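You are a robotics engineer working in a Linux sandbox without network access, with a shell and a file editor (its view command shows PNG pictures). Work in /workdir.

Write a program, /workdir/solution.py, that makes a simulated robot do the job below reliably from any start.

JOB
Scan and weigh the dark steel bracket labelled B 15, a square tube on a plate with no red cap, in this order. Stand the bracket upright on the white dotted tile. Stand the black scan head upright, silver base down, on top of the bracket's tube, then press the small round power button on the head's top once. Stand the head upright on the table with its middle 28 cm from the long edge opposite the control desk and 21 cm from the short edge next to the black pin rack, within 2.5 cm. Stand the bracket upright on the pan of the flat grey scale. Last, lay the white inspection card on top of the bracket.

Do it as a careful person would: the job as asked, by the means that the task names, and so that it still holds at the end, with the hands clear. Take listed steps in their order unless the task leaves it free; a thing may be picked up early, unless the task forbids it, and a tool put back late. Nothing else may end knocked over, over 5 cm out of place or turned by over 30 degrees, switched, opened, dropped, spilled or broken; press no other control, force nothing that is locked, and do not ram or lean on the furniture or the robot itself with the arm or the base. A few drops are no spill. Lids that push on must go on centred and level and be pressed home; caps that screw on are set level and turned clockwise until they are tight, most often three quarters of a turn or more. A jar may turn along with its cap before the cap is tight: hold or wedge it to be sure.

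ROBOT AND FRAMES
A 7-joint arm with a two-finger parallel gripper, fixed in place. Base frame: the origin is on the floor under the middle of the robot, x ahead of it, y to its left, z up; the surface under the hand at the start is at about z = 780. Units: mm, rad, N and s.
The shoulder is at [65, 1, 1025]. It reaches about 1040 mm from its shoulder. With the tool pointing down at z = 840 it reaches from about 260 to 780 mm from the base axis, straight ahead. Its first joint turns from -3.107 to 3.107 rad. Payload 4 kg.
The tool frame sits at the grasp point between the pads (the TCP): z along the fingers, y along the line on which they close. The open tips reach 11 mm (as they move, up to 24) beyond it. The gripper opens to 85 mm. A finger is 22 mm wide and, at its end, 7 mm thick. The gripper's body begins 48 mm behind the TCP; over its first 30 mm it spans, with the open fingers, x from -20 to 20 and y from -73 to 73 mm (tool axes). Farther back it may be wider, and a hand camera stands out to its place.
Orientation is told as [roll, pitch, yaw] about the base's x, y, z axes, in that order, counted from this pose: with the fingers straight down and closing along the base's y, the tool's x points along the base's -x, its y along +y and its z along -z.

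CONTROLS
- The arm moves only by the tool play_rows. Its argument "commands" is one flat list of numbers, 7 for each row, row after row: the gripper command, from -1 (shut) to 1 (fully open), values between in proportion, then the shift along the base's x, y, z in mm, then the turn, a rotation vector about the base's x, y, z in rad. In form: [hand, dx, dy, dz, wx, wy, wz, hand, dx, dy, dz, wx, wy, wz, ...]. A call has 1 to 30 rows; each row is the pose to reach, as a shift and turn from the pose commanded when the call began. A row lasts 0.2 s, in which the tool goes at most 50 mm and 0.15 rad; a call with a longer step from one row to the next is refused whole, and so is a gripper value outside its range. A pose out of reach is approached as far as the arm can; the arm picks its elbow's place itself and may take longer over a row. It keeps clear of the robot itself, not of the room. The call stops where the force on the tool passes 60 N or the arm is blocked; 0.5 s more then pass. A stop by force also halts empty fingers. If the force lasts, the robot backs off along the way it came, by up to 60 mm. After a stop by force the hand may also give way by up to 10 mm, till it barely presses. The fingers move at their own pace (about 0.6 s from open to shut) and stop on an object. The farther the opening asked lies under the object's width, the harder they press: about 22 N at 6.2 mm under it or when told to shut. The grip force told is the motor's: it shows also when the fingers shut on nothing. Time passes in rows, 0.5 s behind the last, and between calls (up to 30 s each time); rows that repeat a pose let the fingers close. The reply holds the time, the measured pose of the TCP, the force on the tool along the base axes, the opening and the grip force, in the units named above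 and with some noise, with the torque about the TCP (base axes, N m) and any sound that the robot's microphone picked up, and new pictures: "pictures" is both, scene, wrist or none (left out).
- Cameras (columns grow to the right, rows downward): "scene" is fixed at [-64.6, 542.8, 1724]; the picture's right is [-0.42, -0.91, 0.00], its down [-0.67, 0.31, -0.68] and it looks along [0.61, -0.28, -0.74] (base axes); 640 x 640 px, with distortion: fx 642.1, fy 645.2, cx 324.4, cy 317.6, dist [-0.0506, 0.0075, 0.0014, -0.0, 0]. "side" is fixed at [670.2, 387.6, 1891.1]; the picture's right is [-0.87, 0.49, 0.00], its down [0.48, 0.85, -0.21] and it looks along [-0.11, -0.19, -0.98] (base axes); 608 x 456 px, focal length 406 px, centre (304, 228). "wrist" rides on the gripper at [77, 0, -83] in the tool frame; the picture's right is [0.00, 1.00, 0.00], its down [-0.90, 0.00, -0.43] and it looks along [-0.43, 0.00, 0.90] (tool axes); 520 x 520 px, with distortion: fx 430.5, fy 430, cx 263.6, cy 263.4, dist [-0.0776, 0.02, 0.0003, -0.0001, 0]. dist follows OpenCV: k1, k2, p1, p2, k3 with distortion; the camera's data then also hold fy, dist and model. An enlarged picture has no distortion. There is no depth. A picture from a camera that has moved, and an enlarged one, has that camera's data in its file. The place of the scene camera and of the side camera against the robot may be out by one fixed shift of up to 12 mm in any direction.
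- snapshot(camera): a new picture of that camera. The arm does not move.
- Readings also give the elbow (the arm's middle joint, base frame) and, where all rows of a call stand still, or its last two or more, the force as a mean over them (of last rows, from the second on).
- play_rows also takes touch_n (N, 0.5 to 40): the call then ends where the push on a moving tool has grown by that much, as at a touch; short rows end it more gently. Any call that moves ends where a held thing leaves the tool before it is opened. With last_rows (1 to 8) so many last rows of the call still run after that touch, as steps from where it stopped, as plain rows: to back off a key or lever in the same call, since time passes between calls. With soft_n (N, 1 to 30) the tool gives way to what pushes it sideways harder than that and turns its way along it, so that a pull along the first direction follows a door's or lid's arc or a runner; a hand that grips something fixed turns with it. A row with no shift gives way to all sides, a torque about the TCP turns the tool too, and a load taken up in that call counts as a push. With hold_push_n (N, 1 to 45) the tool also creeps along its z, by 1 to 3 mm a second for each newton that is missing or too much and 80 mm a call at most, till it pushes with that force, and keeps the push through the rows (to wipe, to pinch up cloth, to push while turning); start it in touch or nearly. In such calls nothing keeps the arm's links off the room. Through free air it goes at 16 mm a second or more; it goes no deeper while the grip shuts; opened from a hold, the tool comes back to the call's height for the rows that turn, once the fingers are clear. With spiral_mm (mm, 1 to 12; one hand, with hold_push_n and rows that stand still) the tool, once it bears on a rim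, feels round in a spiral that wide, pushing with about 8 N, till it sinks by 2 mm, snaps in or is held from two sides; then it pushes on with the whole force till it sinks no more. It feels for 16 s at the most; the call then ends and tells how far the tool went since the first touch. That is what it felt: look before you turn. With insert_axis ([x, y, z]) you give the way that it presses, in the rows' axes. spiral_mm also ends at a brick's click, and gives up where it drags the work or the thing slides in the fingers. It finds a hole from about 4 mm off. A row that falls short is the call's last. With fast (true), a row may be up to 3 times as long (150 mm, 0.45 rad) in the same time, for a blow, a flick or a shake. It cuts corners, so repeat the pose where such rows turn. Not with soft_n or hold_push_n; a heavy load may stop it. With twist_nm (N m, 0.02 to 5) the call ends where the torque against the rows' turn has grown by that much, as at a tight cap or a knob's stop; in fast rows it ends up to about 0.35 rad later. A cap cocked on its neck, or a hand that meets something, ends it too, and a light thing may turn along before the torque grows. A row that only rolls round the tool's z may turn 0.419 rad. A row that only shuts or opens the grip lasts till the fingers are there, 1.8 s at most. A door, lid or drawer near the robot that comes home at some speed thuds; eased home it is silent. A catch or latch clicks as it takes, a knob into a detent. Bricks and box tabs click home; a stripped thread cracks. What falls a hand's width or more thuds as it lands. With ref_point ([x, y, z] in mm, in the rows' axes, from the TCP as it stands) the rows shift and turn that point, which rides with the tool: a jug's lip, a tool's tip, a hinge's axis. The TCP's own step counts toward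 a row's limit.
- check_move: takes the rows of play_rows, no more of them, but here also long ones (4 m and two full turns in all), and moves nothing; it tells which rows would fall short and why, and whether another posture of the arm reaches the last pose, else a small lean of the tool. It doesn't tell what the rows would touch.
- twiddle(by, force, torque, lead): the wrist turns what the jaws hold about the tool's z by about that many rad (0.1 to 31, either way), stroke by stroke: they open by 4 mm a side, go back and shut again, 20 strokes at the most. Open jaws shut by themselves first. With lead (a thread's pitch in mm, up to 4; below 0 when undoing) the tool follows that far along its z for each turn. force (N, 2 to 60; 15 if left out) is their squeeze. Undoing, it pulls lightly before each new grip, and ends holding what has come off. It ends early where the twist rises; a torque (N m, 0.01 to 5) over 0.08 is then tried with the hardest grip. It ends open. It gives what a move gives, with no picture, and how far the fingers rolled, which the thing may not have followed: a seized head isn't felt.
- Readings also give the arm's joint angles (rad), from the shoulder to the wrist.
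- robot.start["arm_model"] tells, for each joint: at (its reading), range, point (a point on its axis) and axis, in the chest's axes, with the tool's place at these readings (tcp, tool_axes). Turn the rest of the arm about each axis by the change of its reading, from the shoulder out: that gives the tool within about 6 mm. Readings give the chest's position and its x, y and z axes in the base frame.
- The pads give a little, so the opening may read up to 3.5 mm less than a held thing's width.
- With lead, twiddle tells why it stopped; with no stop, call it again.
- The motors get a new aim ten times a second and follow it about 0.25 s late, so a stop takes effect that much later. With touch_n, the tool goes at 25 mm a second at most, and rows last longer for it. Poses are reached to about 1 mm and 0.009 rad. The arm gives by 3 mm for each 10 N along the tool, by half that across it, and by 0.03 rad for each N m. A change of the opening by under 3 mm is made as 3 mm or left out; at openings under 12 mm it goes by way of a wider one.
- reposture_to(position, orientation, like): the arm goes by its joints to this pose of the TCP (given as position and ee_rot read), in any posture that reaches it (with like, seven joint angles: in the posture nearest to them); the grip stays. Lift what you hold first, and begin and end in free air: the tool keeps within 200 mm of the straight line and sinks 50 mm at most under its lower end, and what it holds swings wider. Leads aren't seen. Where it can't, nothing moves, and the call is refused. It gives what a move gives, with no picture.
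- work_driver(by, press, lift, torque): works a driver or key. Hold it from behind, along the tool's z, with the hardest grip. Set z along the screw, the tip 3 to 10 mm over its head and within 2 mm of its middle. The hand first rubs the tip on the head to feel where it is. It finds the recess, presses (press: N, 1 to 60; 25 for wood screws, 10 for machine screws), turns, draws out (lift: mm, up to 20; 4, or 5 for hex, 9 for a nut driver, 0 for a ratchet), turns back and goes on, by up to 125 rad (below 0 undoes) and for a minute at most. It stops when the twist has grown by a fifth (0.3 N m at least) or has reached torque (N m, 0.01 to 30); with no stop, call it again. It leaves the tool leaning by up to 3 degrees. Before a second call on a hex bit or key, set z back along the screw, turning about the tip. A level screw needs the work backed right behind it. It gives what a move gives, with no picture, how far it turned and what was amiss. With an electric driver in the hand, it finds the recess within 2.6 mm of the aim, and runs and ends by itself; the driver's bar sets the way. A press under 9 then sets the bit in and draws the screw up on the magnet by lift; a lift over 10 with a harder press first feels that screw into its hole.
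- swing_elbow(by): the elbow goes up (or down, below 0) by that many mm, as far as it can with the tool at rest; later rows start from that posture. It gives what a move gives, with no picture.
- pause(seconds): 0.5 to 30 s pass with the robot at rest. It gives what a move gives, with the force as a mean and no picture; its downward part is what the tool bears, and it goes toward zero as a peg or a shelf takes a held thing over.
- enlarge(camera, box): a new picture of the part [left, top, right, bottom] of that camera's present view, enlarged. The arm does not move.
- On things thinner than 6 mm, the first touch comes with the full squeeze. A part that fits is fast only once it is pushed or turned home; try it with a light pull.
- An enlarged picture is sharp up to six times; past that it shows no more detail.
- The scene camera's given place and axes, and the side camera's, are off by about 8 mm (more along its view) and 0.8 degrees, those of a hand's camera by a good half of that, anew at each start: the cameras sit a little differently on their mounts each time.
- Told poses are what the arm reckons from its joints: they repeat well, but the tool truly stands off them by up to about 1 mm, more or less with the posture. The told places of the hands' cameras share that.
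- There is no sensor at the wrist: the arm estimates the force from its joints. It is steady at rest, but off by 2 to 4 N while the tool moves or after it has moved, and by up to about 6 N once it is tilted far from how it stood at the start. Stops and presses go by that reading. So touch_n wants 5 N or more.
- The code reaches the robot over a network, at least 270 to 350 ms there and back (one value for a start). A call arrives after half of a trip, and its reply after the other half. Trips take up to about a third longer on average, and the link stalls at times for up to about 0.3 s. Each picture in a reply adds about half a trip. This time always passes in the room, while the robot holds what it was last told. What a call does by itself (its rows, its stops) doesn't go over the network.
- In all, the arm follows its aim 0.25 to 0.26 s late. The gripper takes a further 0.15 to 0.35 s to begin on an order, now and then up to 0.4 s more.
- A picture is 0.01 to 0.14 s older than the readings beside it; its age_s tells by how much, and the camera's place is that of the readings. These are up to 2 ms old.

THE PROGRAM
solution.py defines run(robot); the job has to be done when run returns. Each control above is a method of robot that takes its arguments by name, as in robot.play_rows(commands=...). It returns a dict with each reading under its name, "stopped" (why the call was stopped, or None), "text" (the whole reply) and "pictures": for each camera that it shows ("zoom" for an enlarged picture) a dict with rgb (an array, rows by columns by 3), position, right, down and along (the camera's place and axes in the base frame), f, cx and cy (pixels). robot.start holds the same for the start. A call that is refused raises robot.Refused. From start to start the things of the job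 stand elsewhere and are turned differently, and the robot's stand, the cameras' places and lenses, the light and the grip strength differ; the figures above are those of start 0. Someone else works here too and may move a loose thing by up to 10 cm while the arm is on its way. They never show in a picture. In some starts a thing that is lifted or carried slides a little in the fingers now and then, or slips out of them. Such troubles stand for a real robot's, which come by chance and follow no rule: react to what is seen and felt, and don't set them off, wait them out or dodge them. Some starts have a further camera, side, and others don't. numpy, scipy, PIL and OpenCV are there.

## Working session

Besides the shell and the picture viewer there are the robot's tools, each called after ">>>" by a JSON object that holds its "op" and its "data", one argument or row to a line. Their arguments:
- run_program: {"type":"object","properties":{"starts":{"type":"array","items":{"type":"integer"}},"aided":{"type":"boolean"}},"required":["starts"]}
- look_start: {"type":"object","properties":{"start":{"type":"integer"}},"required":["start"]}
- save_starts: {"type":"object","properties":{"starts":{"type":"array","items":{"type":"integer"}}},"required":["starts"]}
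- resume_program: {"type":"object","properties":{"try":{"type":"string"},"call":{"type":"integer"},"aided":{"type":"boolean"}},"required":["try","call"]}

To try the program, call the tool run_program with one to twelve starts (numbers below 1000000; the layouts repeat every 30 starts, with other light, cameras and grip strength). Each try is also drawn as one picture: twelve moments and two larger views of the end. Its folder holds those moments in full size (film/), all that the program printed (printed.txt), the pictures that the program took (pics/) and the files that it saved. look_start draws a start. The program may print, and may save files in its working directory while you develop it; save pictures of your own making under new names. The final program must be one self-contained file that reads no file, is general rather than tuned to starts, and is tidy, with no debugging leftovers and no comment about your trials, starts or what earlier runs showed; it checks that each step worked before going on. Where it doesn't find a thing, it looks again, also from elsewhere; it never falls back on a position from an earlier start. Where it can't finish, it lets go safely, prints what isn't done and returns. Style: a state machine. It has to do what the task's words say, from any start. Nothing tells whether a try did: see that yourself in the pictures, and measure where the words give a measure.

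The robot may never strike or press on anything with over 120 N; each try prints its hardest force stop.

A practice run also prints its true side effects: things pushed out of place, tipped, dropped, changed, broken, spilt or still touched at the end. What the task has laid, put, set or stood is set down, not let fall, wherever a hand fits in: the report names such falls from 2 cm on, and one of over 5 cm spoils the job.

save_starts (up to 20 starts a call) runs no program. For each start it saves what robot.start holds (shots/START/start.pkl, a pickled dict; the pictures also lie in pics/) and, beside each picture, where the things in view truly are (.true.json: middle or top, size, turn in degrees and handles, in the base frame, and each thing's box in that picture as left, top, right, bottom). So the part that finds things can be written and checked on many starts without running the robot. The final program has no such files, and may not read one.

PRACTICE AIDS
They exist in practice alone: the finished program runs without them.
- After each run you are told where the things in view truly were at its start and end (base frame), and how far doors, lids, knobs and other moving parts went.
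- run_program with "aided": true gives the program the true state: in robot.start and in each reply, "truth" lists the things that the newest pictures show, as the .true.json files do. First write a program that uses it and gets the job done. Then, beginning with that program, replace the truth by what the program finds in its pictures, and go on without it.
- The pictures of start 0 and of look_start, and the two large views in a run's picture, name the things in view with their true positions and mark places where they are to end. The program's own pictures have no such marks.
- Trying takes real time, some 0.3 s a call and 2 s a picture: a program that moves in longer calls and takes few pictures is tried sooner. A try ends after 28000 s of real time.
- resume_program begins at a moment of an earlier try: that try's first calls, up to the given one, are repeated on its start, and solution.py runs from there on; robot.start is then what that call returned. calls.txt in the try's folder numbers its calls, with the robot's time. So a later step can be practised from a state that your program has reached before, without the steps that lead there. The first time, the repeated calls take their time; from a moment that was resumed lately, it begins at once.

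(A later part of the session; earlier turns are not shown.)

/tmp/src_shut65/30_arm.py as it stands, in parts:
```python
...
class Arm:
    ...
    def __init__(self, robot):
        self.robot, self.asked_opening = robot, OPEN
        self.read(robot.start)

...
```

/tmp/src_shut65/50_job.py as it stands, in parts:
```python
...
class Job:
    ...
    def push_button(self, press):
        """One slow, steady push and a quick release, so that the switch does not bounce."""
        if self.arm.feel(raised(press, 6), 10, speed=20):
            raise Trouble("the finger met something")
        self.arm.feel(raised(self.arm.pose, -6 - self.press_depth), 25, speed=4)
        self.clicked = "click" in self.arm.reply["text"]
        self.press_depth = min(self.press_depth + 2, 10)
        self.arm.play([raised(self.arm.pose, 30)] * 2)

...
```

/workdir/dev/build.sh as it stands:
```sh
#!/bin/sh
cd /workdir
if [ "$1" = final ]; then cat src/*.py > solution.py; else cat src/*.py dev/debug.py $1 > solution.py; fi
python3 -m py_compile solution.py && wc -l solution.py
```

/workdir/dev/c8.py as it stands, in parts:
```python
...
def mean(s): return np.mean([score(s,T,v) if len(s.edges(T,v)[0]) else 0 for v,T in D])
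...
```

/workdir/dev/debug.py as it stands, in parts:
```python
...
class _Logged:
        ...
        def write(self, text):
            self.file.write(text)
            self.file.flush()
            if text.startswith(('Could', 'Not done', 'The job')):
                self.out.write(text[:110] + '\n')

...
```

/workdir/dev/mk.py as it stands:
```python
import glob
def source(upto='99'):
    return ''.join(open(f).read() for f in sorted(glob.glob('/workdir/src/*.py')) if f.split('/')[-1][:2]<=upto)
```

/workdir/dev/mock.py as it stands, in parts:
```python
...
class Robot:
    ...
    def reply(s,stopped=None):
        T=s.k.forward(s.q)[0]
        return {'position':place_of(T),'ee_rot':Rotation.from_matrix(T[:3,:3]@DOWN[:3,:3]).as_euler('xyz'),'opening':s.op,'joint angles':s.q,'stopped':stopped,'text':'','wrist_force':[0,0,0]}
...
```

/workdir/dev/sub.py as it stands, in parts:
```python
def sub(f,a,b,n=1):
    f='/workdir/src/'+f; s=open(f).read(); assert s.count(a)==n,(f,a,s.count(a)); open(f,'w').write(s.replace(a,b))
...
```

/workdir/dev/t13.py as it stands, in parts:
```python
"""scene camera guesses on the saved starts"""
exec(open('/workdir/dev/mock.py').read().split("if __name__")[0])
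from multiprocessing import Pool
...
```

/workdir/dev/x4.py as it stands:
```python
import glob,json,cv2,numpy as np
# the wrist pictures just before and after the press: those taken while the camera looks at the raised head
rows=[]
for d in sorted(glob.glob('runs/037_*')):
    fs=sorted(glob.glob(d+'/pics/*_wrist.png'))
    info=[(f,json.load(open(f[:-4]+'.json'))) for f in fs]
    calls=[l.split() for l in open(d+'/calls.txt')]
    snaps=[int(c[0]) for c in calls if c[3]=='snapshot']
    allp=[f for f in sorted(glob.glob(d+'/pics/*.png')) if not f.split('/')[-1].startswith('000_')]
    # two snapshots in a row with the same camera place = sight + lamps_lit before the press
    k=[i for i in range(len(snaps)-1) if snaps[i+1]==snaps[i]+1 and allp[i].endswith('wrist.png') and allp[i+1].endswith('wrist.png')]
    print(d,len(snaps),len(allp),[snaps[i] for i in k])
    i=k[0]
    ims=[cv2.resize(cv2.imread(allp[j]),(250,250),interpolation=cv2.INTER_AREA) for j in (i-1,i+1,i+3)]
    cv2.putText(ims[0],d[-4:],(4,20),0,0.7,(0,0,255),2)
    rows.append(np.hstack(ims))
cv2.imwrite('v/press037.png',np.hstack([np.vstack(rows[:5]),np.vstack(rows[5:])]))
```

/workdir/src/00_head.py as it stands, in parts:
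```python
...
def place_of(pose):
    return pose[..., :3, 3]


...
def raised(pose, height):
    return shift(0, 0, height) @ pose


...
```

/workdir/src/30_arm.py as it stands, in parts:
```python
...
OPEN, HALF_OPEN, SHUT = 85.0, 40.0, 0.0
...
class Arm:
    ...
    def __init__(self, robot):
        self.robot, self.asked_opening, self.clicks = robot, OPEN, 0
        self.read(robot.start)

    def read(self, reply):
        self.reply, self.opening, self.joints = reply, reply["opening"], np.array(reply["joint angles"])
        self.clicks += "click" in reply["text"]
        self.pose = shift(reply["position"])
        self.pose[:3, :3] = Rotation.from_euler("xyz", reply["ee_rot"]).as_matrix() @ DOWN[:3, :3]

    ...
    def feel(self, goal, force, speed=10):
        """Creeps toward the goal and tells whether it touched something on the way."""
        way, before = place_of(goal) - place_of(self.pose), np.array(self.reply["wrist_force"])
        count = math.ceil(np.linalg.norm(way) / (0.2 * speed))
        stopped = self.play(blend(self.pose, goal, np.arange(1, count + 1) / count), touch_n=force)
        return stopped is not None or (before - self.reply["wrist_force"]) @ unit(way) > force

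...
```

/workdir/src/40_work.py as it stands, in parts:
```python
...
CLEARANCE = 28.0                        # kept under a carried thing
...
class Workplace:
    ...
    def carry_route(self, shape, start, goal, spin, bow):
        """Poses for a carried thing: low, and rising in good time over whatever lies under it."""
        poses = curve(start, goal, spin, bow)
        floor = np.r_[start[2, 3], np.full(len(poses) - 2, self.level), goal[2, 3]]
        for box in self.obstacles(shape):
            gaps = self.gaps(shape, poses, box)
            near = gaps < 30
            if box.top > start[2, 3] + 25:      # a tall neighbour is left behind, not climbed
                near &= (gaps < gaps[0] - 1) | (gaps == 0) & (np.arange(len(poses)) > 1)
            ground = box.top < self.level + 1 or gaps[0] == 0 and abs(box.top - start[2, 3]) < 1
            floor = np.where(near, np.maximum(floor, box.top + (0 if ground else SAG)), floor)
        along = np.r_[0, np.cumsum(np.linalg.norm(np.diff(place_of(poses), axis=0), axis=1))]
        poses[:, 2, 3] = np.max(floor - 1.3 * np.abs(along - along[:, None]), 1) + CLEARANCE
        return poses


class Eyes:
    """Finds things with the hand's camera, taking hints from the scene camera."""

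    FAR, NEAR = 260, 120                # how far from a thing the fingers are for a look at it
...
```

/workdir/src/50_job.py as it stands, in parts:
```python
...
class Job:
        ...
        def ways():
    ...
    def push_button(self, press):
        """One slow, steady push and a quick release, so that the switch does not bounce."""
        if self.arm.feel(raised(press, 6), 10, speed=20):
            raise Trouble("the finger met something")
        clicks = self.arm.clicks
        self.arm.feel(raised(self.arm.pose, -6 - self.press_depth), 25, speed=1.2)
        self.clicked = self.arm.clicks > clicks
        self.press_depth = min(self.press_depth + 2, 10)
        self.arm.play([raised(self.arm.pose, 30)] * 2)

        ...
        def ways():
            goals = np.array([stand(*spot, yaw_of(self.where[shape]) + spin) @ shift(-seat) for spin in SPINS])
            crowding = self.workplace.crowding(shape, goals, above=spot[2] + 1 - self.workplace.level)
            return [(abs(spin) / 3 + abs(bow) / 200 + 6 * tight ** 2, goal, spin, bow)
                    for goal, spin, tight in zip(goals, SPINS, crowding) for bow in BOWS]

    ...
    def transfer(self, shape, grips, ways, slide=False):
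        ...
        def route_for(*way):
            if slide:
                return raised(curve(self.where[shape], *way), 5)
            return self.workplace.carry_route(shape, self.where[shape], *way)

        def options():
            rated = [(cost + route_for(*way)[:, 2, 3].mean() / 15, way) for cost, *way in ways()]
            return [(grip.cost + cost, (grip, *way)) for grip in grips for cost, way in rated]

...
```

```bash
cd /workdir; python3 - <<'E'
import sys; sys.path.insert(0,'dev')
from sub import *
sub('30_arm.py','''        self.robot, self.asked_opening, self.clicks = robot, OPEN, 0
''','''        self.robot, self.asked_opening = robot, OPEN
''')
sub('30_arm.py','''        self.clicks += "click" in reply["text"]
''','')
sub('50_job.py','''        clicks = self.arm.clicks
        self.arm.feel(raised(self.arm.pose, -6 - self.press_depth), 25, speed=1.2)
        self.clicked = self.arm.clicks > clicks
''','''        self.arm.feel(raised(self.arm.pose, -6 - self.press_depth), 25, speed=4)
        self.clicked = "click" in self.arm.reply["text"]
''')
sub('50_job.py','''            rated = [(cost + route_for(*way)[:, 2, 3].mean() / 15, way) for cost, *way in ways()]
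''','''            rated = [(cost + self.workplace.exposure(route_for(*way)), way) for cost, *way in ways()]
''')
sub('40_work.py','''        poses[:, 2, 3] = np.max(floor - 1.3 * np.abs(along - along[:, None]), 1) + CLEARANCE
        return poses
''','''        poses[:, 2, 3] = np.max(floor - 1.3 * np.abs(along - along[:, None]), 1) + CLEARANCE
        return poses

    def exposure(self, route):
        """The cost of a route: it grows with how far and how high a thing is carried."""
        return np.linalg.norm(np.diff(place_of(route), axis=0), axis=1) @ (route[1:, 2, 3] - self.level) / 4500
''')
E
cat dev/mock.py | head -50; ls runs/048_start204/pics | sed -n 30,40p | tr '\n' ' '
```

```text
"""Kinematic stand-in for the robot: checks the planner on all layouts."""
import sys,pickle,json,time; sys.path.insert(0,'/workdir/dev')
from mk import source
exec(source('59'))
np.set_printoptions(precision=1,suppress=True,linewidth=200)
NAMES={'welded bracket':BRACKET,'black scan head':HEAD,'calibration tile':TILE,'parts scale pan':SCALE,'index card':CARD}
def truth(s):
    t={}
    for c in ['scene','wrist','side']:
        for x in json.load(open(f'/workdir/shots/{s}/pics/000_{c}.true.json'))['things']:
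            if x['name'] in NAMES:
                c=x.get('centre',x.get('top')); sh=NAMES[x['name']]
                t[sh]=stand(c[0],c[1]+(18 if sh is SCALE else 0),780,x['yaw']*DEG)@shift(-8.75*(sh is BRACKET),0,0)
            if x['name']=='welding table top': tab=shift(x['top'][0]-445,x['top'][1]-670,780)
    return t,tab
class Robot:
    class Refused(Exception): pass
    def __init__(s,n):
        s.start=pickle.load(open(f'/workdir/shots/{n}/start.pkl','rb')); s.k=Kinematics(s.start); s.q=np.array(s.start['joint angles']); s.op=85; s.n=0; s.jumps=0
    def reply(s,stopped=None):
        T=s.k.forward(s.q)[0]
        return {'position':place_of(T),'ee_rot':Rotation.from_matrix(T[:3,:3]@DOWN[:3,:3]).as_euler('xyz'),'opening':s.op,'joint angles':s.q,'stopped':stopped,'text':'','wrist_force':[0,0,0]}
    def play_rows(s,commands,**kw):
        rows=np.reshape(commands,(-1,7)); T=s.k.forward(s.q)[0]; s.n+=1
        d=np.diff(np.r_[np.zeros((1,7)),rows],axis=0)
        assert len(rows)<=30 and np.linalg.norm(d[:,1:4],axis=1).max()<=50 and np.linalg.norm(d[:,4:],axis=1).max()<=0.15
        P=np.array([shift(place_of(T)+r[1:4])@turn(r[4:])@shift(-place_of(T))@T for r in rows])
        Q=s.k.track(s.q[None],P[None])[0]; s.q=Q[-1]
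        m=np.minimum(Q-s.k.low,s.k.high-Q).min(0)
        if m.min()<0.05: s.log+=f' LIMIT{m.argmin()+1}({m.min():.2f})'
        s.op=(rows[-1,0]+1)*42.5
        t=s.reply('touch' if kw.get('touch_n',99)<=9 and abs(rows[-1,3])>3*np.hypot(*rows[-1,1:3]) else None)
        if t['stopped']: s.q=s.k.track(s.q[None],raised(P[-1],8)[None,None])[0,0]; t=s.reply('touch')
        return t
    def reposture_to(s,position,orientation,like):
        s.q=np.array(like); s.jumps+=1; s.log+=' J'; return s.reply()
def one(n):
    r=Robot(n); r.log=''; t,tab=truth(n); t0=time.time()
    job=Job(r); job.where.update(t); job.workplace.table=tab
    job.eyes.match=lambda shape,view,guess,*a,**k: (1.0,job.where[shape]); job.eyes.wrist_view=lambda: None
    job.eyes.confirm=lambda *a,**k: True
    hold=job.holding
    job.holding=lambda shape,width,within,take,route: hold(shape,width,1000,take,route)
    job.eyes.lamps_lit=lambda it=iter([1,0]): next(it)
    rank=job.pilot.rank
    def ranked(o,*a):
        p=rank(o,*a); r.log+=f' {p[0].cost-min(c for c,_ in o):.1f}' if p else ' NONE'
        if p and isinstance(p[0].option,tuple) and isinstance(p[0].option[0],Grip) and p[0].option[0].skew: r.log+=f'(skew {p[0].option[0].skew/DEG:.0f})'
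        return p
    job.pilot.rank=ranked
030_scene.png 032_wrist.json 032_wrist.png 033_scene.json 033_scene.png 036_wrist.json 036_wrist.png 037_scene.json 037_scene.png 039_wrist.json 039_wrist.png 
```

View /workdir/runs/048_start204/film/03_165s.png

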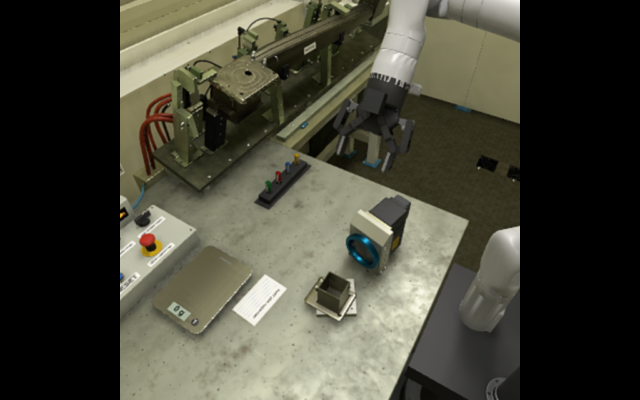

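```bash
cd /workdir; export OMP_NUM_THREADS=1 OPENBLAS_NUM_THREADS=1; sed -n 50,80p dev/mock.py; python3 - <<'E'
s=open('/workdir/dev/mock.py').read()
if 'bow{' not in s:
    s=s.replace("        return p\n    job.pilot.rank","        if p and isinstance(p[0].option,tuple) and isinstance(p[0].option[0],Grip) and p[0].option[3]: r.log+=f'(bow{p[0].option[3]})'\n        return p\n    job.pilot.rank")
    s=s.replace("kw.get('touch_n',99)<=9 and","kw.get('touch_n',99)<=9 and")
    open('/workdir/dev/mock.py','w').write(s)
E
timeout 560 python3 dev/mock.py 2>&1 | cut -c1-230 | tail -40
```

```text
    job.pilot.rank=ranked
    global print
    print=lambda *a,**k: None
    st=State.BRACKET_TO_TILE
    for _ in range(14):
        if st is State.DONE: break
        r.log+=f' |{st.name[0]}{st.name.split("_")[-1][0]}'
        try: st=getattr(job,st.name.lower())()
        except Trouble as e:
            r.log+=' FAIL '+str(e); break
    return f'{n:2d} {time.time()-t0:3.0f}s {r.n}'+r.log
if __name__=='__main__':
    from multiprocessing import Pool
    with Pool(2) as P:
        for o in P.imap(one,range(int(sys.argv[1]),int(sys.argv[2]))): sys.stdout.write(o+'\n'); sys.stdout.flush()
Traceback (most recent call last):
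  File "/workdir/dev/mock.py", line 65, in <module>
    for o in P.imap(one,range(int(sys.argv[1]),int(sys.argv[2]))): sys.stdout.write(o+'\n'); sys.stdout.flush()
                                  ~~~~~~~~^^^
IndexError: list index out of range
```

```bash
cd /workdir; export OMP_NUM_THREADS=1 OPENBLAS_NUM_THREADS=1; timeout 570 python3 dev/mock.py 0 30 2>&1 | cut -c1-200 | sed 's/ 0\.0//g'
```

```text
 0  10s 107 |BT 1.4 J 0.4 |HB 0.5 2.4(bow70) J |PB 0.8 |HT 0.3 |BS 0.4 |CE 1.6 1.3 1.3 1.3 |CB 0.7 |FC 0.5
 1  12s 128 |BT 0.2 0.3 |HB 0.4 NONE |HR 10.1(skew 12) J |HB 0.4 0.7 |PB 1.2 |HT 0.7(bow70) |BS 0.1 |CE 4.7 1.3 0.9 |CB 2.8 J |FC 0.6
 2  10s 118 |BT 1.4 J 0.8 |HB 0.4 NONE |HR 1.6 J |HB 0.4 0.7 |PB 1.3 |HT 0.6 |BS |CE 2.8 |CB 2.1 |FC 0.5
 3  10s 119 |BT 1.0 1.0 J |HB NONE |HR 1.7(skew 3) |HB 0.3 2.4 J |PB 0.5 |HT 0.2 |BS 0.4 |CE 2.2 0.2 1.3 |CB 0.6 |FC 0.5
 4  13s 107 |BT 1.7 J 0.6 |HB 0.6 NONE |HR 0.3 |HB 0.5 0.6 |PB 0.9 |HT 0.3 |BS 0.4 |CE 4.0 1.3 1.3 |CB 3.4 J |FC 0.4
 5   9s 115 |BT 0.1 1.3(bow70) |HB 2.1 J |PB 2.6 |HT 1.6 |BS 0.1 0.4 |CE 0.2 3.2 0.7 |CB 1.1 |FC 0.5
 6   8s 106 |BT |HB 2.4 J |PB 0.3 |HT 0.2 |BS |CE 1.5 1.3 0.7 0.8 |CB 0.7 |FC 0.5
 7   8s 104 |BT 0.3 |HB 0.5 2.1 J |PB 1.0 |HT 0.1 |BS 0.4 |CE 2.4 0.7 |CB 1.5 |FC 0.5
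 8  11s 114 |BT |HB NONE |HR 1.6 J |HB 0.5 |PB 0.4 |HT 0.1 |BS 0.8 |CE 3.1 |CB 2.5 |FC 0.5
 9   9s 108 |BT 0.2 |HB 0.5 3.1 J |PB 0.6 |HT 0.9 |BS 0.2 0.4 |CE 1.7 1.3 1.3 1.3 |CB 0.7 |FC 0.5
10  10s 105 |BT 0.5 |HB 2.1 J |PB 2.2 J |HT 1.6 |BS 0.8 0.7 |CE 4.0 0.7 2.0 |CB 0.1 2.5 J |FC 0.1 0.5
11  10s 96 |BT 0.4 |HB 2.9(bow-70) J |PB 0.7 |HT 0.3 |BS 0.6 |CE 1.4 1.3 1.3 |CB 1.0 |FC 0.5
12  13s 108 |BT 0.2 |HB 0.4 NONE |HR 1.4 J |HB 0.4 1.6 |PB 0.5 |HT 0.4 |BS 0.8 |CE 2.6 2.0 1.3 |CB 2.3 J |FC 0.5
13  12s 121 |BT |HB 0.2 NONE |HR 1.4 J |HB 0.2 |PB 0.4 |HT |BS 0.4 |CE 0.2 3.3 |CB 1.5 |FC 0.5
14  10s 95 |BT 0.4 |HB 8.5 J |PB 0.4 |HT 1.5 |BS 3.7 J |CE 3.1 0.7 |CB 2.4 J |FC 0.6
15  13s 110 |BT |HB 0.4 NONE |HR 1.0 |HB 0.7 1.3 J |PB 0.6 |HT |BS |CE 2.6 2.0 0.7 |CB 3.1 |FC 0.5
16   9s 109 |BT 0.5 0.2 |HB 0.5 3.1 J |PB 0.7 |HT 0.3 |BS 0.4 |CE 2.0 0.7 0.7 1.3 |CB 0.9 |FC 0.4
17  10s 106 |BT 0.2 |HB 3.7 J |PB 0.7 |HT 0.5 |BS 0.5 |CE 0.2 3.3 0.7 0.8 |CB 0.5 3.9 J |FC 0.7 0.4
18  14s 119 |BT 1.4 0.1 |HB 0.6 NONE |HR 1.1 J |HB 0.4 |PB 0.4 |HT 0.5 |BS 0.4 |CE 3.3 2.0 1.3 1.3 |CB 2.4 J |FC 0.5
19  11s 109 |BT 0.4 0.4 |HB 1.4 J |PB 0.5 |HT 0.4(bow70) |BS 0.4 |CE 3.4 1.3 1.3 1.3 |CB 2.3 J |FC 0.5
20  11s 114 |BT |HB NONE |HR 3.5(skew 6) |HB 0.4 |PB 0.4 |HT 0.4 |BS |CE 2.5 1.3 1.3 |CB 2.1 J |FC 0.6
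21  10s 105 |BT 1.0 J 0.4 |HB 3.2 J |PB 0.6 |HT 0.3 |BS 0.1 |CE 4.4 0.7 1.3 |CB 2.4 |FC 0.4
22  10s 95 |BT 0.2 |HB 0.4 1.4 J |PB 0.6 |HT |BS 0.4 |CE 2.0 0.7 0.7 |CB 1.3 |FC 0.5
23  14s 120 |BT 0.2 |HB 0.1 NONE |HR 1.2 J |HB 0.2 1.6 |PB 0.2 |HT 0.2 |BS 0.4 |CE 2.3 2.0 1.3 |CB 2.2 |FC 0.5
24  13s 114 |BT |HB 1.8 J |PB 0.7 |HT 0.6 |BS 0.4 |CE 0.3 5.4 0.6 |CB 3.9 J |FC 0.4
25  11s 111 |BT 0.2 0.2 |HB 0.4 1.8 J |PB 0.1 |HT 0.2(bow70) |BS 0.4 |CE 1.6 2.0 1.3 1.3 |CB 0.6 |FC 0.5
26  14s 111 |BT |HB NONE |HR 0.5 |HB 0.1 2.3 J |PB |HT 0.7 |BS 0.8 |CE 0.4 2.3 0.1 |CB 1.9 |FC 0.5
27  12s 112 |BT 0.2 |HB 0.4 NONE |HR 6.5(skew 12) |HB 0.4 |PB 0.5 |HT |BS |CE 1.5 1.3 0.7 |CB 1.0 |FC 0.6
28  14s 121 |BT |HB 0.4 NONE |HR 1.5 J |HB 0.4 1.6(bow-70) |PB 0.6 |HT(bow70) |BS 0.8 |CE 0.1 1.4 2.0 1.3 |CB 1.6 |FC 0.5
29  11s 96 |BT 0.4 0.9 |HB 2.5 J |PB 0.3 |HT 0.6 |BS 0.3 |CE 4.1 0.7 |CB 0.5 3.3 J |FC 0.9 0.5
```

```bash
cd /workdir; sh dev/build.sh final; python3 dev/unused.py | tail -2; cp solution.py dev/final_v4.py; md5sum solution.py; grep -n -i "trial\|practice\|debug\|start [0-9]" solution.py
```

```text
1444 solution.py
[]
[]
f36713eca0c67c9fe8a4e5ab89bbd140  solution.py
```

>>> {"op": "run_program", "data": {
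  "starts": [9027,9001,9002,9017,9005,9010,9014,9024,9029,9013],
  "aided": false
}}

```text
start 9027: the program ran to its end; ended at 513 s after 201 calls; force stops 0; side effects: none; picture: runs/049_start9027/film.png
truly, at the start (base frame, mm): welded bracket middle [610.0, -125.0, 815.0], turned 25.0 degrees; calibration tile middle [543.0, 189.0, 788.0], turned -178.0 degrees; black scan head middle [818.0, 42.0, 868.0], turned -90.0 degrees; scan head power button middle [837.0, -6.0, 923.0], slid to -0.0 (shut 0.0, open 2.0); welding table top top [715.0, 340.0, 780.0], turned 180.0 degrees; parts scale pan top [696.0, 262.0, 798.0], turned 180.0 degrees; index card middle [560.0, 633.0, 781.0], turned -53.0 degrees; pack catch lever middle [818.0, 53.0, 964.0], turned to 0.0 degrees (shut 0.0, open 90.0); battery pack middle [818.0, 80.0, 939.0], turned -90.0 degrees; parts scale tare button middle [641.0, 366.0, 799.0], slid to -0.0 (shut 0.0, open 2.0); parts scale middle [696.0, 280.0, 789.0], turned 180.0 degrees
truly, at the end (base frame, mm): welded bracket middle [697.0, 270.0, 833.0], turned 85.0 degrees; calibration tile middle [543.0, 189.0, 788.0], turned -178.0 degrees; black scan head middle [551.0, -119.0, 868.0], turned -121.0 degrees; scan head power button middle [542.0, -170.0, 923.0], slid to -0.0 (shut 0.0, open 2.0); welding table top top [715.0, 340.0, 780.0], turned 180.0 degrees; parts scale pan top [696.0, 262.0, 798.0], turned 180.0 degrees; index card middle [695.0, 262.0, 869.0], turned -35.0 degrees; pack catch lever middle [556.0, -109.0, 964.0], turned to 0.0 degrees (shut 0.0, open 90.0); battery pack middle [570.0, -86.0, 939.0], turned -121.0 degrees; large go gauge pin middle [855.0, -80.0, 817.0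], turned 180.0 degrees; large no-go gauge pin middle [855.0, -134.0, 817.0], turned -160.0 degrees
truly, parts that move: scan head power button slides from 0 (shut) to 2 (open) mm: -0 at the start, -0 to 1.5 on the way, -0 at the end; pack catch lever turns from 0 (shut) to 90 (open) degrees: 0 at the start, 0 to 0 on the way, 0 at the end; parts scale tare button slides from 0 (shut) to 2 (open) mm: -0 at the start, -0 to -0 on the way, -0 at the end; emergency stop button slides from 0 (shut) to 8 (open) mm: 0 at the start, 0 to 0 on the way, 0 at the end; near clamp arm turns from 0 (shut) to 55 (open) degrees: -0.3 at the start, -0.3 to -0.3 on the way, -0.3 at the end; reset button slides from 0 (shut) to 4 (open) mm: -0 at the start, -0 to -0 on the way, -0 at the end; hatch down button slides from 0 (shut) to 4 (open) mm: -0 at the start, -0 to -0 on the way, -0 at the end; hatch up button slides from 0 (shut) to 4 (open) mm: -0 at the start, -0 to -0 on the way, -0 at the end
The job is done.

start 9001: the program ran to its end; ended at 792 s after 315 calls; force stops 0; side effects: none; picture: runs/049_start9001/film.png
truly, at the start (base frame, mm): welded bracket middle [344.0, 61.0, 815.0], turned -143.0 degrees; calibration tile middle [576.0, 48.0, 788.0], turned -163.0 degrees; black scan head middle [788.0, -83.0, 868.0], turned -90.0 degrees; scan head power button middle [807.0, -131.0, 923.0], slid to -0.0 (shut 0.0, open 2.0); welding table top top [665.0, 190.0, 780.0], turned 180.0 degrees; parts scale pan top [700.0, 242.0, 798.0], turned 180.0 degrees; index card middle [664.0, 489.0, 781.0], turned 32.0 degrees
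truly, at the end (base frame, mm): welded bracket middle [695.0, 237.0, 833.0], turned -142.0 degrees; calibration tile middle [576.0, 48.0, 788.0], turned -163.0 degrees; black scan head middle [502.0, -269.0, 868.0], turned 180.0 degrees; scan head power button middle [453.0, -288.0, 923.0], slid to -0.0 (shut 0.0, open 2.0); welding table top top [665.0, 190.0, 780.0], turned 180.0 degrees; parts scale pan top [700.0, 242.0, 798.0], turned 180.0 degrees; index card middle [700.0, 242.0, 869.0], turned -35.0 degrees; pack catch lever middle [513.0, -269.0, 964.0], turned to 0.0 degrees (shut 0.0, open 90.0); battery pack middle [540.0, -269.0, 939.0], turned 180.0 degrees; large go gauge pin middle [805.0, -230.0, 817.0], turned 180.0 degrees; large no-go gauge pin middle [805.0, -284.0, 817.0], turned -160.0 degrees; medium go gauge pin middle [805.0, -337.0, 817.0], turned -140.0 degrees
truly, parts that move: scan head power button slides from 0 (shut) to 2 (open) mm: -0 at the start, -0 to 1.5 on the way, -0 at the end; pack catch lever turns from 0 (shut) to 90 (open) degrees: 0 at the start, 0 to 0 on the way, 0 at the end; parts scale tare button slides from 0 (shut) to 2 (open) mm: -0 at the start, -0 to -0 on the way, -0 at the end; emergency stop button slides from 0 (shut) to 8 (open) mm: 0 at the start, 0 to 0 on the way, 0 at the end; reset button slides from 0 (shut) to 4 (open) mm: -0 at the start, -0 to -0 on the way, -0 at the end; hatch down button slides from 0 (shut) to 4 (open) mm: -0 at the start, -0 to -0 on the way, -0 at the end; near clamp arm turns from 0 (shut) to 55 (open) degrees: -0.3 at the start, -0.3 to -0.3 on the way, -0.3 at the end; far clamp lever turns from 0 (shut) to 90 (open) degrees: 0 at the start, 0 to 0 on the way, 0 at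 the end
Could not slide the card over the table's edge: the card is not where it was seen.
Could not lay the card on the bracket: a move was cut short (stopped in row 19: the held thing left the tool; the commanded pose is now the measured one).
The job is done.

start 9002: the program ran to its end; ended at 545 s after 217 calls; force stops 0; side effects: none; picture: runs/049_start9002/film.png
truly, at the start (base frame, mm): welded bracket middle [305.0, 55.0, 815.0], turned 114.0 degrees; calibration tile middle [521.0, 180.0, 788.0], turned 94.0 degrees; black scan head middle [716.0, -21.0, 868.0], turned -90.0 degrees; scan head power button middle [735.0, -70.0, 923.0], slid to -0.0 (shut 0.0, open 2.0); welding table top top [665.0, 340.0, 780.0], turned -180.0 degrees; parts scale pan top [700.0, 186.0, 798.0], turned -180.0 degrees; index card middle [562.0, 502.0, 781.0], turned 144.0 degrees
truly, at the end (base frame, mm): welded bracket middle [692.0, 189.0, 833.0], turned 174.0 degrees; calibration tile middle [521.0, 180.0, 788.0], turned 94.0 degrees; black scan head middle [501.0, -117.0, 868.0], turned -120.0 degrees; scan head power button middle [493.0, -169.0, 923.0], slid to -0.0 (shut 0.0, open 2.0); welding table top top [665.0, 340.0, 780.0], turned -180.0 degrees; parts scale pan top [700.0, 186.0, 798.0], turned -180.0 degrees; index card middle [699.0, 186.0, 869.0], turned 144.0 degrees; pack catch lever middle [506.0, -108.0, 964.0], turned to 0.0 degrees (shut 0.0, open 90.0); battery pack middle [520.0, -84.0, 939.0], turned -120.0 degrees; large go gauge pin middle [805.0, -80.0, 817.0], turned -180.0 degrees; large no-go gauge pin middle [805.0, -133.0, 817.0], turned -160.0 degrees; medium go gauge pin middle [805.0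, -187.0, 817.0], turned -140.0 degrees
truly, parts that move: scan head power button slides from 0 (shut) to 2 (open) mm: -0 at the start, -0 to 1.5 on the way, -0 at the end; parts scale tare button slides from 0 (shut) to 2 (open) mm: -0 at the start, -0 to -0 on the way, -0 at the end; pack catch lever turns from 0 (shut) to 90 (open) degrees: 0 at the start, 0 to 0 on the way, 0 at the end; emergency stop button slides from 0 (shut) to 8 (open) mm: 0 at the start, 0 to 0 on the way, 0 at the end; near clamp arm turns from 0 (shut) to 55 (open) degrees: -0.3 at the start, -0.3 to -0.3 on the way, -0.3 at the end; reset button slides from 0 (shut) to 4 (open) mm: -0 at the start, -0 to -0 on the way, -0 at the end; far clamp lever turns from 0 (shut) to 90 (open) degrees: 0 at the start, 0 to 0 on the way, 0 at the end; hatch down button slides from 0 (shut) to 4 (open) mm: -0 at the start, -0 to -0 on the way, -0 at the end
The job is done.

start 9017: the program ran to its end; ended at 557 s after 214 calls; force stops 0; side effects: none; picture: runs/049_start9017/film.png
truly, at the start (base frame, mm): welded bracket middle [366.0, 29.0, 815.0], turned -107.0 degrees; calibration tile middle [378.0, 245.0, 788.0], turned -93.0 degrees; black scan head middle [679.0, 5.0, 868.0], turned -90.0 degrees; scan head power button middle [698.0, -43.0, 923.0], slid to -0.0 (shut 0.0, open 2.0); welding table top top [615.0, 340.0, 780.0], turned -180.0 degrees; parts scale pan top [546.0, 262.0, 798.0], turned -180.0 degrees; index card middle [451.0, 500.0, 781.0], turned 99.0 degrees; pack catch lever middle [679.0, 16.0, 964.0], turned to 0.0 degrees (shut 0.0, open 90.0)
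truly, at the end (base frame, mm): welded bracket middle [546.0, 255.0, 833.0], turned -77.0 degrees; calibration tile middle [378.0, 245.0, 788.0], turned -93.0 degrees; black scan head middle [451.0, -119.0, 868.0], turned -107.0 degrees; scan head power button middle [455.0, -171.0, 923.0], slid to -0.0 (shut 0.0, open 2.0); welding table top top [615.0, 340.0, 780.0], turned -180.0 degrees; parts scale pan top [546.0, 262.0, 798.0], turned 180.0 degrees; index card middle [542.0, 263.0, 869.0], turned -35.0 degrees; pack catch lever middle [454.0, -108.0, 964.0], turned to 0.0 degrees (shut 0.0, open 90.0); battery pack middle [462.0, -82.0, 939.0], turned -107.0 degrees; large go gauge pin middle [755.0, -80.0, 817.0], turned -180.0 degrees; large no-go gauge pin middle [755.0, -133.0, 817.0], turned -160.0 degrees; medium go gauge pin middle [755.0, -187.0, 817.0], turned -140.0 degrees; small go gauge pin middle [755.0, -240.0, 817.0], turned -120.0 degrees
truly, parts that move: scan head power button slides from 0 (shut) to 2 (open) mm: -0 at the start, -0 to 1.5 on the way, -0 at the end; pack catch lever turns from 0 (shut) to 90 (open) degrees: 0 at the start, 0 to 0 on the way, 0 at the end; parts scale tare button slides from 0 (shut) to 2 (open) mm: -0 at the start, -0 to -0 on the way, -0 at the end; emergency stop button slides from 0 (shut) to 8 (open) mm: 0 at the start, 0 to 0 on the way, 0 at the end; near clamp arm turns from 0 (shut) to 55 (open) degrees: -0.3 at the start, -0.3 to -0.3 on the way, -0.3 at the end; reset button slides from 0 (shut) to 4 (open) mm: -0 at the start, -0 to -0 on the way, -0 at the end; hatch down button slides from 0 (shut) to 4 (open) mm: -0 at the start, -0 to -0 on the way, -0 at the end; far clamp lever turns from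 0 (shut) to 90 (open) degrees: 0 at the start, 0 to 0 on the way, 0 at the end
Could not stand the scan head on the bracket: a move was cut short (stopped in row 8: the held thing left the tool; the commanded pose is now the measured one).
The job is done.

start 9005: the program ran to its end; ended at 535 s after 209 calls; force stops 0; side effects: none; picture: runs/049_start9005/film.png
truly, at the start (base frame, mm): welded bracket middle [508.0, -88.0, 815.0], turned 111.0 degrees; calibration tile middle [266.0, 182.0, 788.0], turned -100.0 degrees; black scan head middle [583.0, 101.0, 868.0], turned -90.0 degrees; scan head power button middle [602.0, 53.0, 923.0], slid to -0.0 (shut 0.0, open 2.0); welding table top top [665.0, 390.0, 780.0], turned 180.0 degrees; parts scale pan top [648.0, 312.0, 798.0], turned 180.0 degrees; index card middle [478.0, 289.0, 781.0], turned -13.0 degrees; pack catch lever middle [583.0, 112.0, 964.0], turned to 0.0 degrees (shut 0.0, open 90.0); battery pack middle [583.0, 139.0, 939.0], turned -90.0 degrees
truly, at the end (base frame, mm): welded bracket middle [645.0, 318.0, 833.0], turned 110.0 degrees; calibration tile middle [266.0, 182.0, 788.0], turned -100.0 degrees; black scan head middle [501.0, -72.0, 868.0], turned -90.0 degrees; scan head power button middle [520.0, -121.0, 923.0], slid to -0.0 (shut 0.0, open 2.0); welding table top top [665.0, 390.0, 780.0], turned 180.0 degrees; parts scale pan top [648.0, 312.0, 798.0], turned 180.0 degrees; index card middle [647.0, 311.0, 869.0], turned -35.0 degrees; pack catch lever middle [501.0, -61.0, 964.0], turned to 0.0 degrees (shut 0.0, open 90.0); battery pack middle [501.0, -34.0, 939.0], turned -90.0 degrees; large go gauge pin middle [805.0, -30.0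, 817.0], turned 180.0 degrees; large no-go gauge pin middle [805.0, -84.0, 817.0], turned -160.0 degrees; medium go gauge pin middle [805.0, -137.0, 817.0], turned -140.0 degrees
truly, parts that move: scan head power button slides from 0 (shut) to 2 (open) mm: -0 at the start, -0 to 1.5 on the way, -0 at the end; pack catch lever turns from 0 (shut) to 90 (open) degrees: 0 at the start, 0 to 0 on the way, 0 at the end; parts scale tare button slides from 0 (shut) to 2 (open) mm: -0 at the start, -0 to -0 on the way, -0 at the end; emergency stop button slides from 0 (shut) to 8 (open) mm: 0 at the start, 0 to 0 on the way, 0 at the end; far clamp lever turns from 0 (shut) to 90 (open) degrees: 0 at the start, 0 to 0 on the way, 0 at the end; reset button slides from 0 (shut) to 4 (open) mm: -0 at the start, -0 to -0 on the way, -0 at the end; hatch down button slides from 0 (shut) to 4 (open) mm: -0 at the start, -0 to -0 on the way, -0 at the end
The job is done.

start 9010: the program ran to its end; ended at 533 s after 203 calls; force stops 0; side effects: none; picture: runs/049_start9010/film.png
truly, at the start (base frame, mm): welded bracket middle [365.0, -81.0, 815.0], turned 108.0 degrees; calibration tile middle [291.0, 159.0, 788.0], turned 84.0 degrees; black scan head middle [656.0, 68.0, 868.0], turned -90.0 degrees; scan head power button middle [675.0, 20.0, 923.0], slid to -0.0 (shut 0.0, open 2.0); welding table top top [665.0, 340.0, 780.0], turned 180.0 degrees; parts scale pan top [627.0, 262.0, 798.0], turned 180.0 degrees; index card middle [494.0, 475.0, 781.0], turned -140.0 degrees; pack catch lever middle [656.0, 79.0, 964.0], turned to 0.0 degrees (shut 0.0, open 90.0); battery pack middle [656.0, 106.0, 939.0], turned -90.0 degrees
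truly, at the end (base frame, mm): welded bracket middle [624.0, 269.0, 833.0], turned 108.0 degrees; calibration tile middle [291.0, 159.0, 788.0], turned 84.0 degrees; black scan head middle [501.0, -119.0, 868.0], turned -150.0 degrees; scan head power button middle [469.0, -159.0, 923.0], slid to -0.0 (shut 0.0, open 2.0); welding table top top [665.0, 340.0, 780.0], turned 180.0 degrees; parts scale pan top [627.0, 262.0, 798.0], turned 180.0 degrees; index card middle [625.0, 261.0, 869.0], turned 145.0 degrees; pack catch lever middle [511.0, -113.0, 964.0], turned to 0.0 degrees (shut 0.0, open 90.0); battery pack middle [534.0, -100.0, 939.0], turned -150.0 degrees; medium go gauge pin middle [805.0, -187.0, 817.0], turned -140.0 degrees; large no-go gauge pin middle [805.0, -134.0, 817.0], turned -160.0 degrees; small go gauge pin middle [805.0, -240.0, 817.0], turned -120.0 degrees; large go gauge pin middle [805.0, -80.0, 817.0], turned 180.0 degrees
truly, parts that move: scan head power button slides from 0 (shut) to 2 (open) mm: -0 at the start, -0 to 1.5 on the way, -0 at the end; pack catch lever turns from 0 (shut) to 90 (open) degrees: 0 at the start, 0 to 0 on the way, 0 at the end; parts scale tare button slides from 0 (shut) to 2 (open) mm: -0 at the start, -0 to -0 on the way, -0 at the end; hatch down button slides from 0 (shut) to 4 (open) mm: -0 at the start, -0 to -0 on the way, -0 at the end; emergency stop button slides from 0 (shut) to 8 (open) mm: 0 at the start, 0 to 0 on the way, 0 at the end; reset button slides from 0 (shut) to 4 (open) mm: -0 at the start, -0 to -0 on the way, -0 at the end; hatch up button slides from 0 (shut) to 4 (open) mm: -0 at the start, -0 to -0 on the way, -0 at the end; near clamp arm turns from 0 (shut) to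 55 (open) degrees: -0.3 at the start, -0.3 to -0.3 on the way, -0.3 at the end
The job is done.

start 9014: the program ran to its end; ended at 496 s after 194 calls; force stops 0; side effects: none; picture: runs/049_start9014/film.png
truly, at the start (base frame, mm): welded bracket middle [328.0, -86.0, 815.0], turned -85.0 degrees; calibration tile middle [383.0, 247.0, 788.0], turned 179.0 degrees; black scan head middle [685.0, -8.0, 868.0], turned -90.0 degrees; scan head power button middle [704.0, -56.0, 923.0], slid to -0.0 (shut 0.0, open 2.0); welding table top top [715.0, 340.0, 780.0], turned 180.0 degrees; parts scale pan top [652.0, 262.0, 798.0], turned 180.0 degrees; index card middle [527.0, 505.0, 781.0], turned 69.0 degrees
truly, at the end (base frame, mm): welded bracket middle [649.0, 255.0, 833.0], turned -115.0 degrees; calibration tile middle [383.0, 247.0, 788.0], turned 179.0 degrees; black scan head middle [553.0, -117.0, 868.0], turned -150.0 degrees; scan head power button middle [520.0, -158.0, 923.0], slid to -0.0 (shut 0.0, open 2.0); welding table top top [715.0, 340.0, 780.0], turned 180.0 degrees; parts scale pan top [652.0, 262.0, 798.0], turned 180.0 degrees; index card middle [649.0, 264.0, 869.0], turned -43.0 degrees; pack catch lever middle [562.0, -112.0, 964.0], turned to 0.0 degrees (shut 0.0, open 90.0); battery pack middle [586.0, -99.0, 939.0], turned -150.0 degrees; large go gauge pin middle [855.0, -80.0, 817.0], turned 180.0 degrees; large no-go gauge pin middle [855.0, -134.0, 817.0], turned -160.0 degrees
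truly, parts that move: scan head power button slides from 0 (shut) to 2 (open) mm: -0 at the start, -0 to 1.5 on the way, -0 at the end; parts scale tare button slides from 0 (shut) to 2 (open) mm: -0 at the start, -0 to -0 on the way, -0 at the end; pack catch lever turns from 0 (shut) to 90 (open) degrees: 0 at the start, 0 to 0 on the way, 0 at the end; near clamp arm turns from 0 (shut) to 55 (open) degrees: -0.3 at the start, -0.3 to -0.3 on the way, -0.3 at the end; emergency stop button slides from 0 (shut) to 8 (open) mm: 0 at the start, 0 to 0 on the way, 0 at the end; far clamp lever turns from 0 (shut) to 90 (open) degrees: 0 at the start, 0 to 0 on the way, 0 at the end; reset button slides from 0 (shut) to 4 (open) mm: -0 at the start, -0 to -0 on the way, -0 at the end
Not sure: the power button clicked and was not pressed again, but the lamps are as before.

start 9024: the program ran to its end; ended at 538 s after 209 calls; force stops 0; side effects: none; picture: runs/049_start9024/film.png
truly, at the start (base frame, mm): welded bracket middle [430.0, -73.0, 815.0], turned 2.0 degrees; calibration tile middle [390.0, 173.0, 788.0], turned 123.0 degrees; black scan head middle [643.0, 62.0, 868.0], turned -90.0 degrees; scan head power button middle [662.0, 14.0, 923.0], slid to -0.0 (shut 0.0, open 2.0); welding table top top [615.0, 390.0, 780.0], turned 180.0 degrees; parts scale pan top [697.0, 312.0, 798.0], turned 180.0 degrees; index card middle [555.0, 276.0, 781.0], turned 87.0 degrees; pack catch lever middle [643.0, 73.0, 964.0], turned to 0.0 degrees (shut 0.0, open 90.0); battery pack middle [643.0, 100.0, 939.0], turned -90.0 degrees
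truly, at the end (base frame, mm): welded bracket middle [706.0, 312.0, 833.0], turned 2.0 degrees; calibration tile middle [390.0, 173.0, 788.0], turned 123.0 degrees; black scan head middle [452.0, -70.0, 868.0], turned -91.0 degrees; scan head power button middle [470.0, -119.0, 923.0], slid to -0.0 (shut 0.0, open 2.0); welding table top top [615.0, 390.0, 780.0], turned 180.0 degrees; parts scale pan top [697.0, 312.0, 798.0], turned 180.0 degrees; index card middle [697.0, 313.0, 869.0], turned -35.0 degrees; pack catch lever middle [452.0, -60.0, 964.0], turned to 0.0 degrees (shut 0.0, open 90.0); battery pack middle [453.0, -32.0, 939.0], turned -91.0 degrees; large go gauge pin middle [755.0, -30.0, 817.0], turned 180.0 degrees; large no-go gauge pin middle [755.0, -84.0, 817.0], turned -160.0 degrees; medium go gauge pin middle [755.0, -137.0, 817.0], turned -140.0 degrees; small go gauge pin middle [755.0, -190.0, 817.0], turned -120.0 degrees
truly, parts that move: scan head power button slides from 0 (shut) to 2 (open) mm: -0 at the start, -0 to 1.5 on the way, -0 at the end; pack catch lever turns from 0 (shut) to 90 (open) degrees: 0 at the start, 0 to 0 on the way, 0 at the end; parts scale tare button slides from 0 (shut) to 2 (open) mm: -0 at the start, -0 to -0 on the way, -0 at the end; near clamp arm turns from 0 (shut) to 55 (open) degrees: -0.3 at the start, -0.3 to -0.3 on the way, -0.3 at the end; emergency stop button slides from 0 (shut) to 8 (open) mm: 0 at the start, 0 to 0 on the way, 0 at the end; reset button slides from 0 (shut) to 4 (open) mm: -0 at the start, -0 to -0 on the way, -0 at the end; far clamp lever turns from 0 (shut) to 90 (open) degrees: 0 at the start, 0 to 0 on the way, 0 at the end; near clamp lever turns from 0 (shut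) to 90 (open) degrees: 0 at the start, 0 to 0 on the way, 0 at the end
The job is done.

start 9029: the program ran to its end; ended at 547 s after 214 calls; force stops 0; side effects: none; picture: runs/049_start9029/film.png
truly, at the start (base frame, mm): welded bracket middle [293.0, -30.0, 815.0], turned 119.0 degrees; calibration tile middle [263.0, 337.0, 788.0], turned 14.0 degrees; black scan head middle [612.0, 39.0, 868.0], turned -90.0 degrees; scan head power button middle [631.0, -9.0, 923.0], slid to -0.0 (shut 0.0, open 2.0); welding table top top [615.0, 390.0, 780.0], turned 180.0 degrees; parts scale pan top [534.0, 312.0, 798.0], turned 180.0 degrees; index card middle [440.0, 568.0, 781.0], turned -175.0 degrees; pack catch lever middle [612.0, 50.0, 964.0], turned to 0.0 degrees (shut 0.0, open 90.0); battery pack middle [612.0, 77.0, 939.0], turned -90.0 degrees
truly, at the end (base frame, mm): welded bracket middle [529.0, 320.0, 833.0], turned 120.0 degrees; calibration tile middle [263.0, 337.0, 788.0], turned 14.0 degrees; black scan head middle [452.0, -70.0, 868.0], turned -90.0 degrees; scan head power button middle [471.0, -118.0, 923.0], slid to -0.0 (shut 0.0, open 2.0); welding table top top [615.0, 390.0, 780.0], turned 180.0 degrees; parts scale pan top [534.0, 312.0, 798.0], turned 180.0 degrees; index card middle [531.0, 314.0, 869.0], turned 145.0 degrees; pack catch lever middle [452.0, -59.0, 964.0], turned to 0.0 degrees (shut 0.0, open 90.0); battery pack middle [452.0, -32.0, 939.0], turned -90.0 degrees; medium go gauge pin middle [755.0, -137.0, 817.0], turned -140.0 degrees; large no-go gauge pin middle [755.0, -84.0, 817.0], turned -160.0 degrees; small go gauge pin middle [755.0, -190.0, 817.0], turned -120.0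 degrees; large go gauge pin middle [755.0, -30.0, 817.0], turned 180.0 degrees
truly, parts that move: scan head power button slides from 0 (shut) to 2 (open) mm: -0 at the start, -0 to 1.5 on the way, -0 at the end; pack catch lever turns from 0 (shut) to 90 (open) degrees: 0 at the start, 0 to 0 on the way, 0 at the end; parts scale tare button slides from 0 (shut) to 2 (open) mm: -0 at the start, -0 to -0 on the way, -0 at the end; near clamp arm turns from 0 (shut) to 55 (open) degrees: -0.3 at the start, -0.3 to -0.3 on the way, -0.3 at the end; emergency stop button slides from 0 (shut) to 8 (open) mm: 0 at the start, 0 to 0 on the way, 0 at the end; reset button slides from 0 (shut) to 4 (open) mm: -0 at the start, -0 to -0 on the way, -0 at the end; hatch down button slides from 0 (shut) to 4 (open) mm: -0 at the start, -0 to -0 on the way, -0 at the end; hatch up button slides from 0 (shut) to 4 (open) mm: -0 at the start, -0 to -0 on the way, -0 at the end
Could not slide the card over the table's edge: the card is not where it was seen.
The job is done.

start 9013: the program ran to its end; ended at 576 s after 221 calls; force stops 0; side effects: none; picture: runs/049_start9013/film.png
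truly, at the start (base frame, mm): welded bracket middle [347.0, 203.0, 815.0], turned 170.0 degrees; calibration tile middle [510.0, 113.0, 788.0], turned 68.0 degrees; black scan head middle [734.0, -8.0, 868.0], turned -90.0 degrees; scan head power button middle [753.0, -56.0, 923.0], slid to -0.0 (shut 0.0, open 2.0); welding table top top [715.0, 390.0, 780.0], turned 180.0 degrees; parts scale pan top [750.0, 250.0, 798.0], turned 180.0 degrees; index card middle [537.0, 340.0, 781.0], turned 24.0 degrees; pack catch lever middle [734.0, 3.0, 964.0], turned to 0.0 degrees (shut 0.0, open 90.0); battery pack middle [734.0, 30.0, 939.0], turned -90.0 degrees
truly, at the end (base frame, mm): welded bracket middle [747.0, 251.0, 833.0], turned 170.0 degrees; calibration tile middle [510.0, 113.0, 788.0], turned 68.0 degrees; black scan head middle [552.0, -68.0, 868.0], turned -121.0 degrees; scan head power button middle [544.0, -119.0, 923.0], slid to -0.0 (shut 0.0, open 2.0); welding table top top [715.0, 390.0, 780.0], turned 180.0 degrees; parts scale pan top [750.0, 250.0, 798.0], turned 180.0 degrees; index card middle [753.0, 251.0, 869.0], turned -25.0 degrees; pack catch lever middle [558.0, -58.0, 964.0], turned to 0.0 degrees (shut 0.0, open 90.0); battery pack middle [571.0, -35.0, 939.0], turned -121.0 degrees; large go gauge pin middle [855.0, -30.0, 817.0], turned 180.0 degrees; large no-go gauge pin middle [855.0, -84.0, 817.0], turned -160.0 degrees
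truly, parts that move: scan head power button slides from 0 (shut) to 2 (open) mm: -0 at the start, -0 to 1.5 on the way, -0 at the end; pack catch lever turns from 0 (shut) to 90 (open) degrees: 0 at the start, 0 to 0 on the way, 0 at the end; parts scale tare button slides from 0 (shut) to 2 (open) mm: -0 at the start, -0 to -0 on the way, -0 at the end; near clamp arm turns from 0 (shut) to 55 (open) degrees: -0.3 at the start, -0.3 to -0.3 on the way, -0.3 at the end; emergency stop button slides from 0 (shut) to 8 (open) mm: 0 at the start, 0 to 0 on the way, 0 at the end; reset button slides from 0 (shut) to 4 (open) mm: -0 at the start, -0 to -0 on the way, -0 at the end; far clamp lever turns from 0 (shut) to 90 (open) degrees: 0 at the start, 0 to 0 on the way, 0 at the end; near clamp lever turns from 0 (shut) to 90 (open) degrees: 0 at the start, 0 to 0 on the way, 0 at the end
Could not stand the bracket on the tile: a move was cut short (stopped in row 5: the held thing left the tool; the commanded pose is now the measured one).
The job is done.
```

```bash
cd /workdir; sed 's/037/049/g' dev/x4.py > dev/x6.py; python3 dev/x6.py | cut -c1-100
```

```text
runs/049_start9001 99 99 [86]
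runs/049_start9002 71 71 [89]
runs/049_start9005 69 69 [70]
runs/049_start9010 69 69 [71]
runs/049_start9013 71 71 [105]
runs/049_start9014 67 67 [80]
runs/049_start9017 69 69 [88]
runs/049_start9024 69 69 [70]
runs/049_start9027 66 66 [88]
runs/049_start9029 71 71 [75]
```

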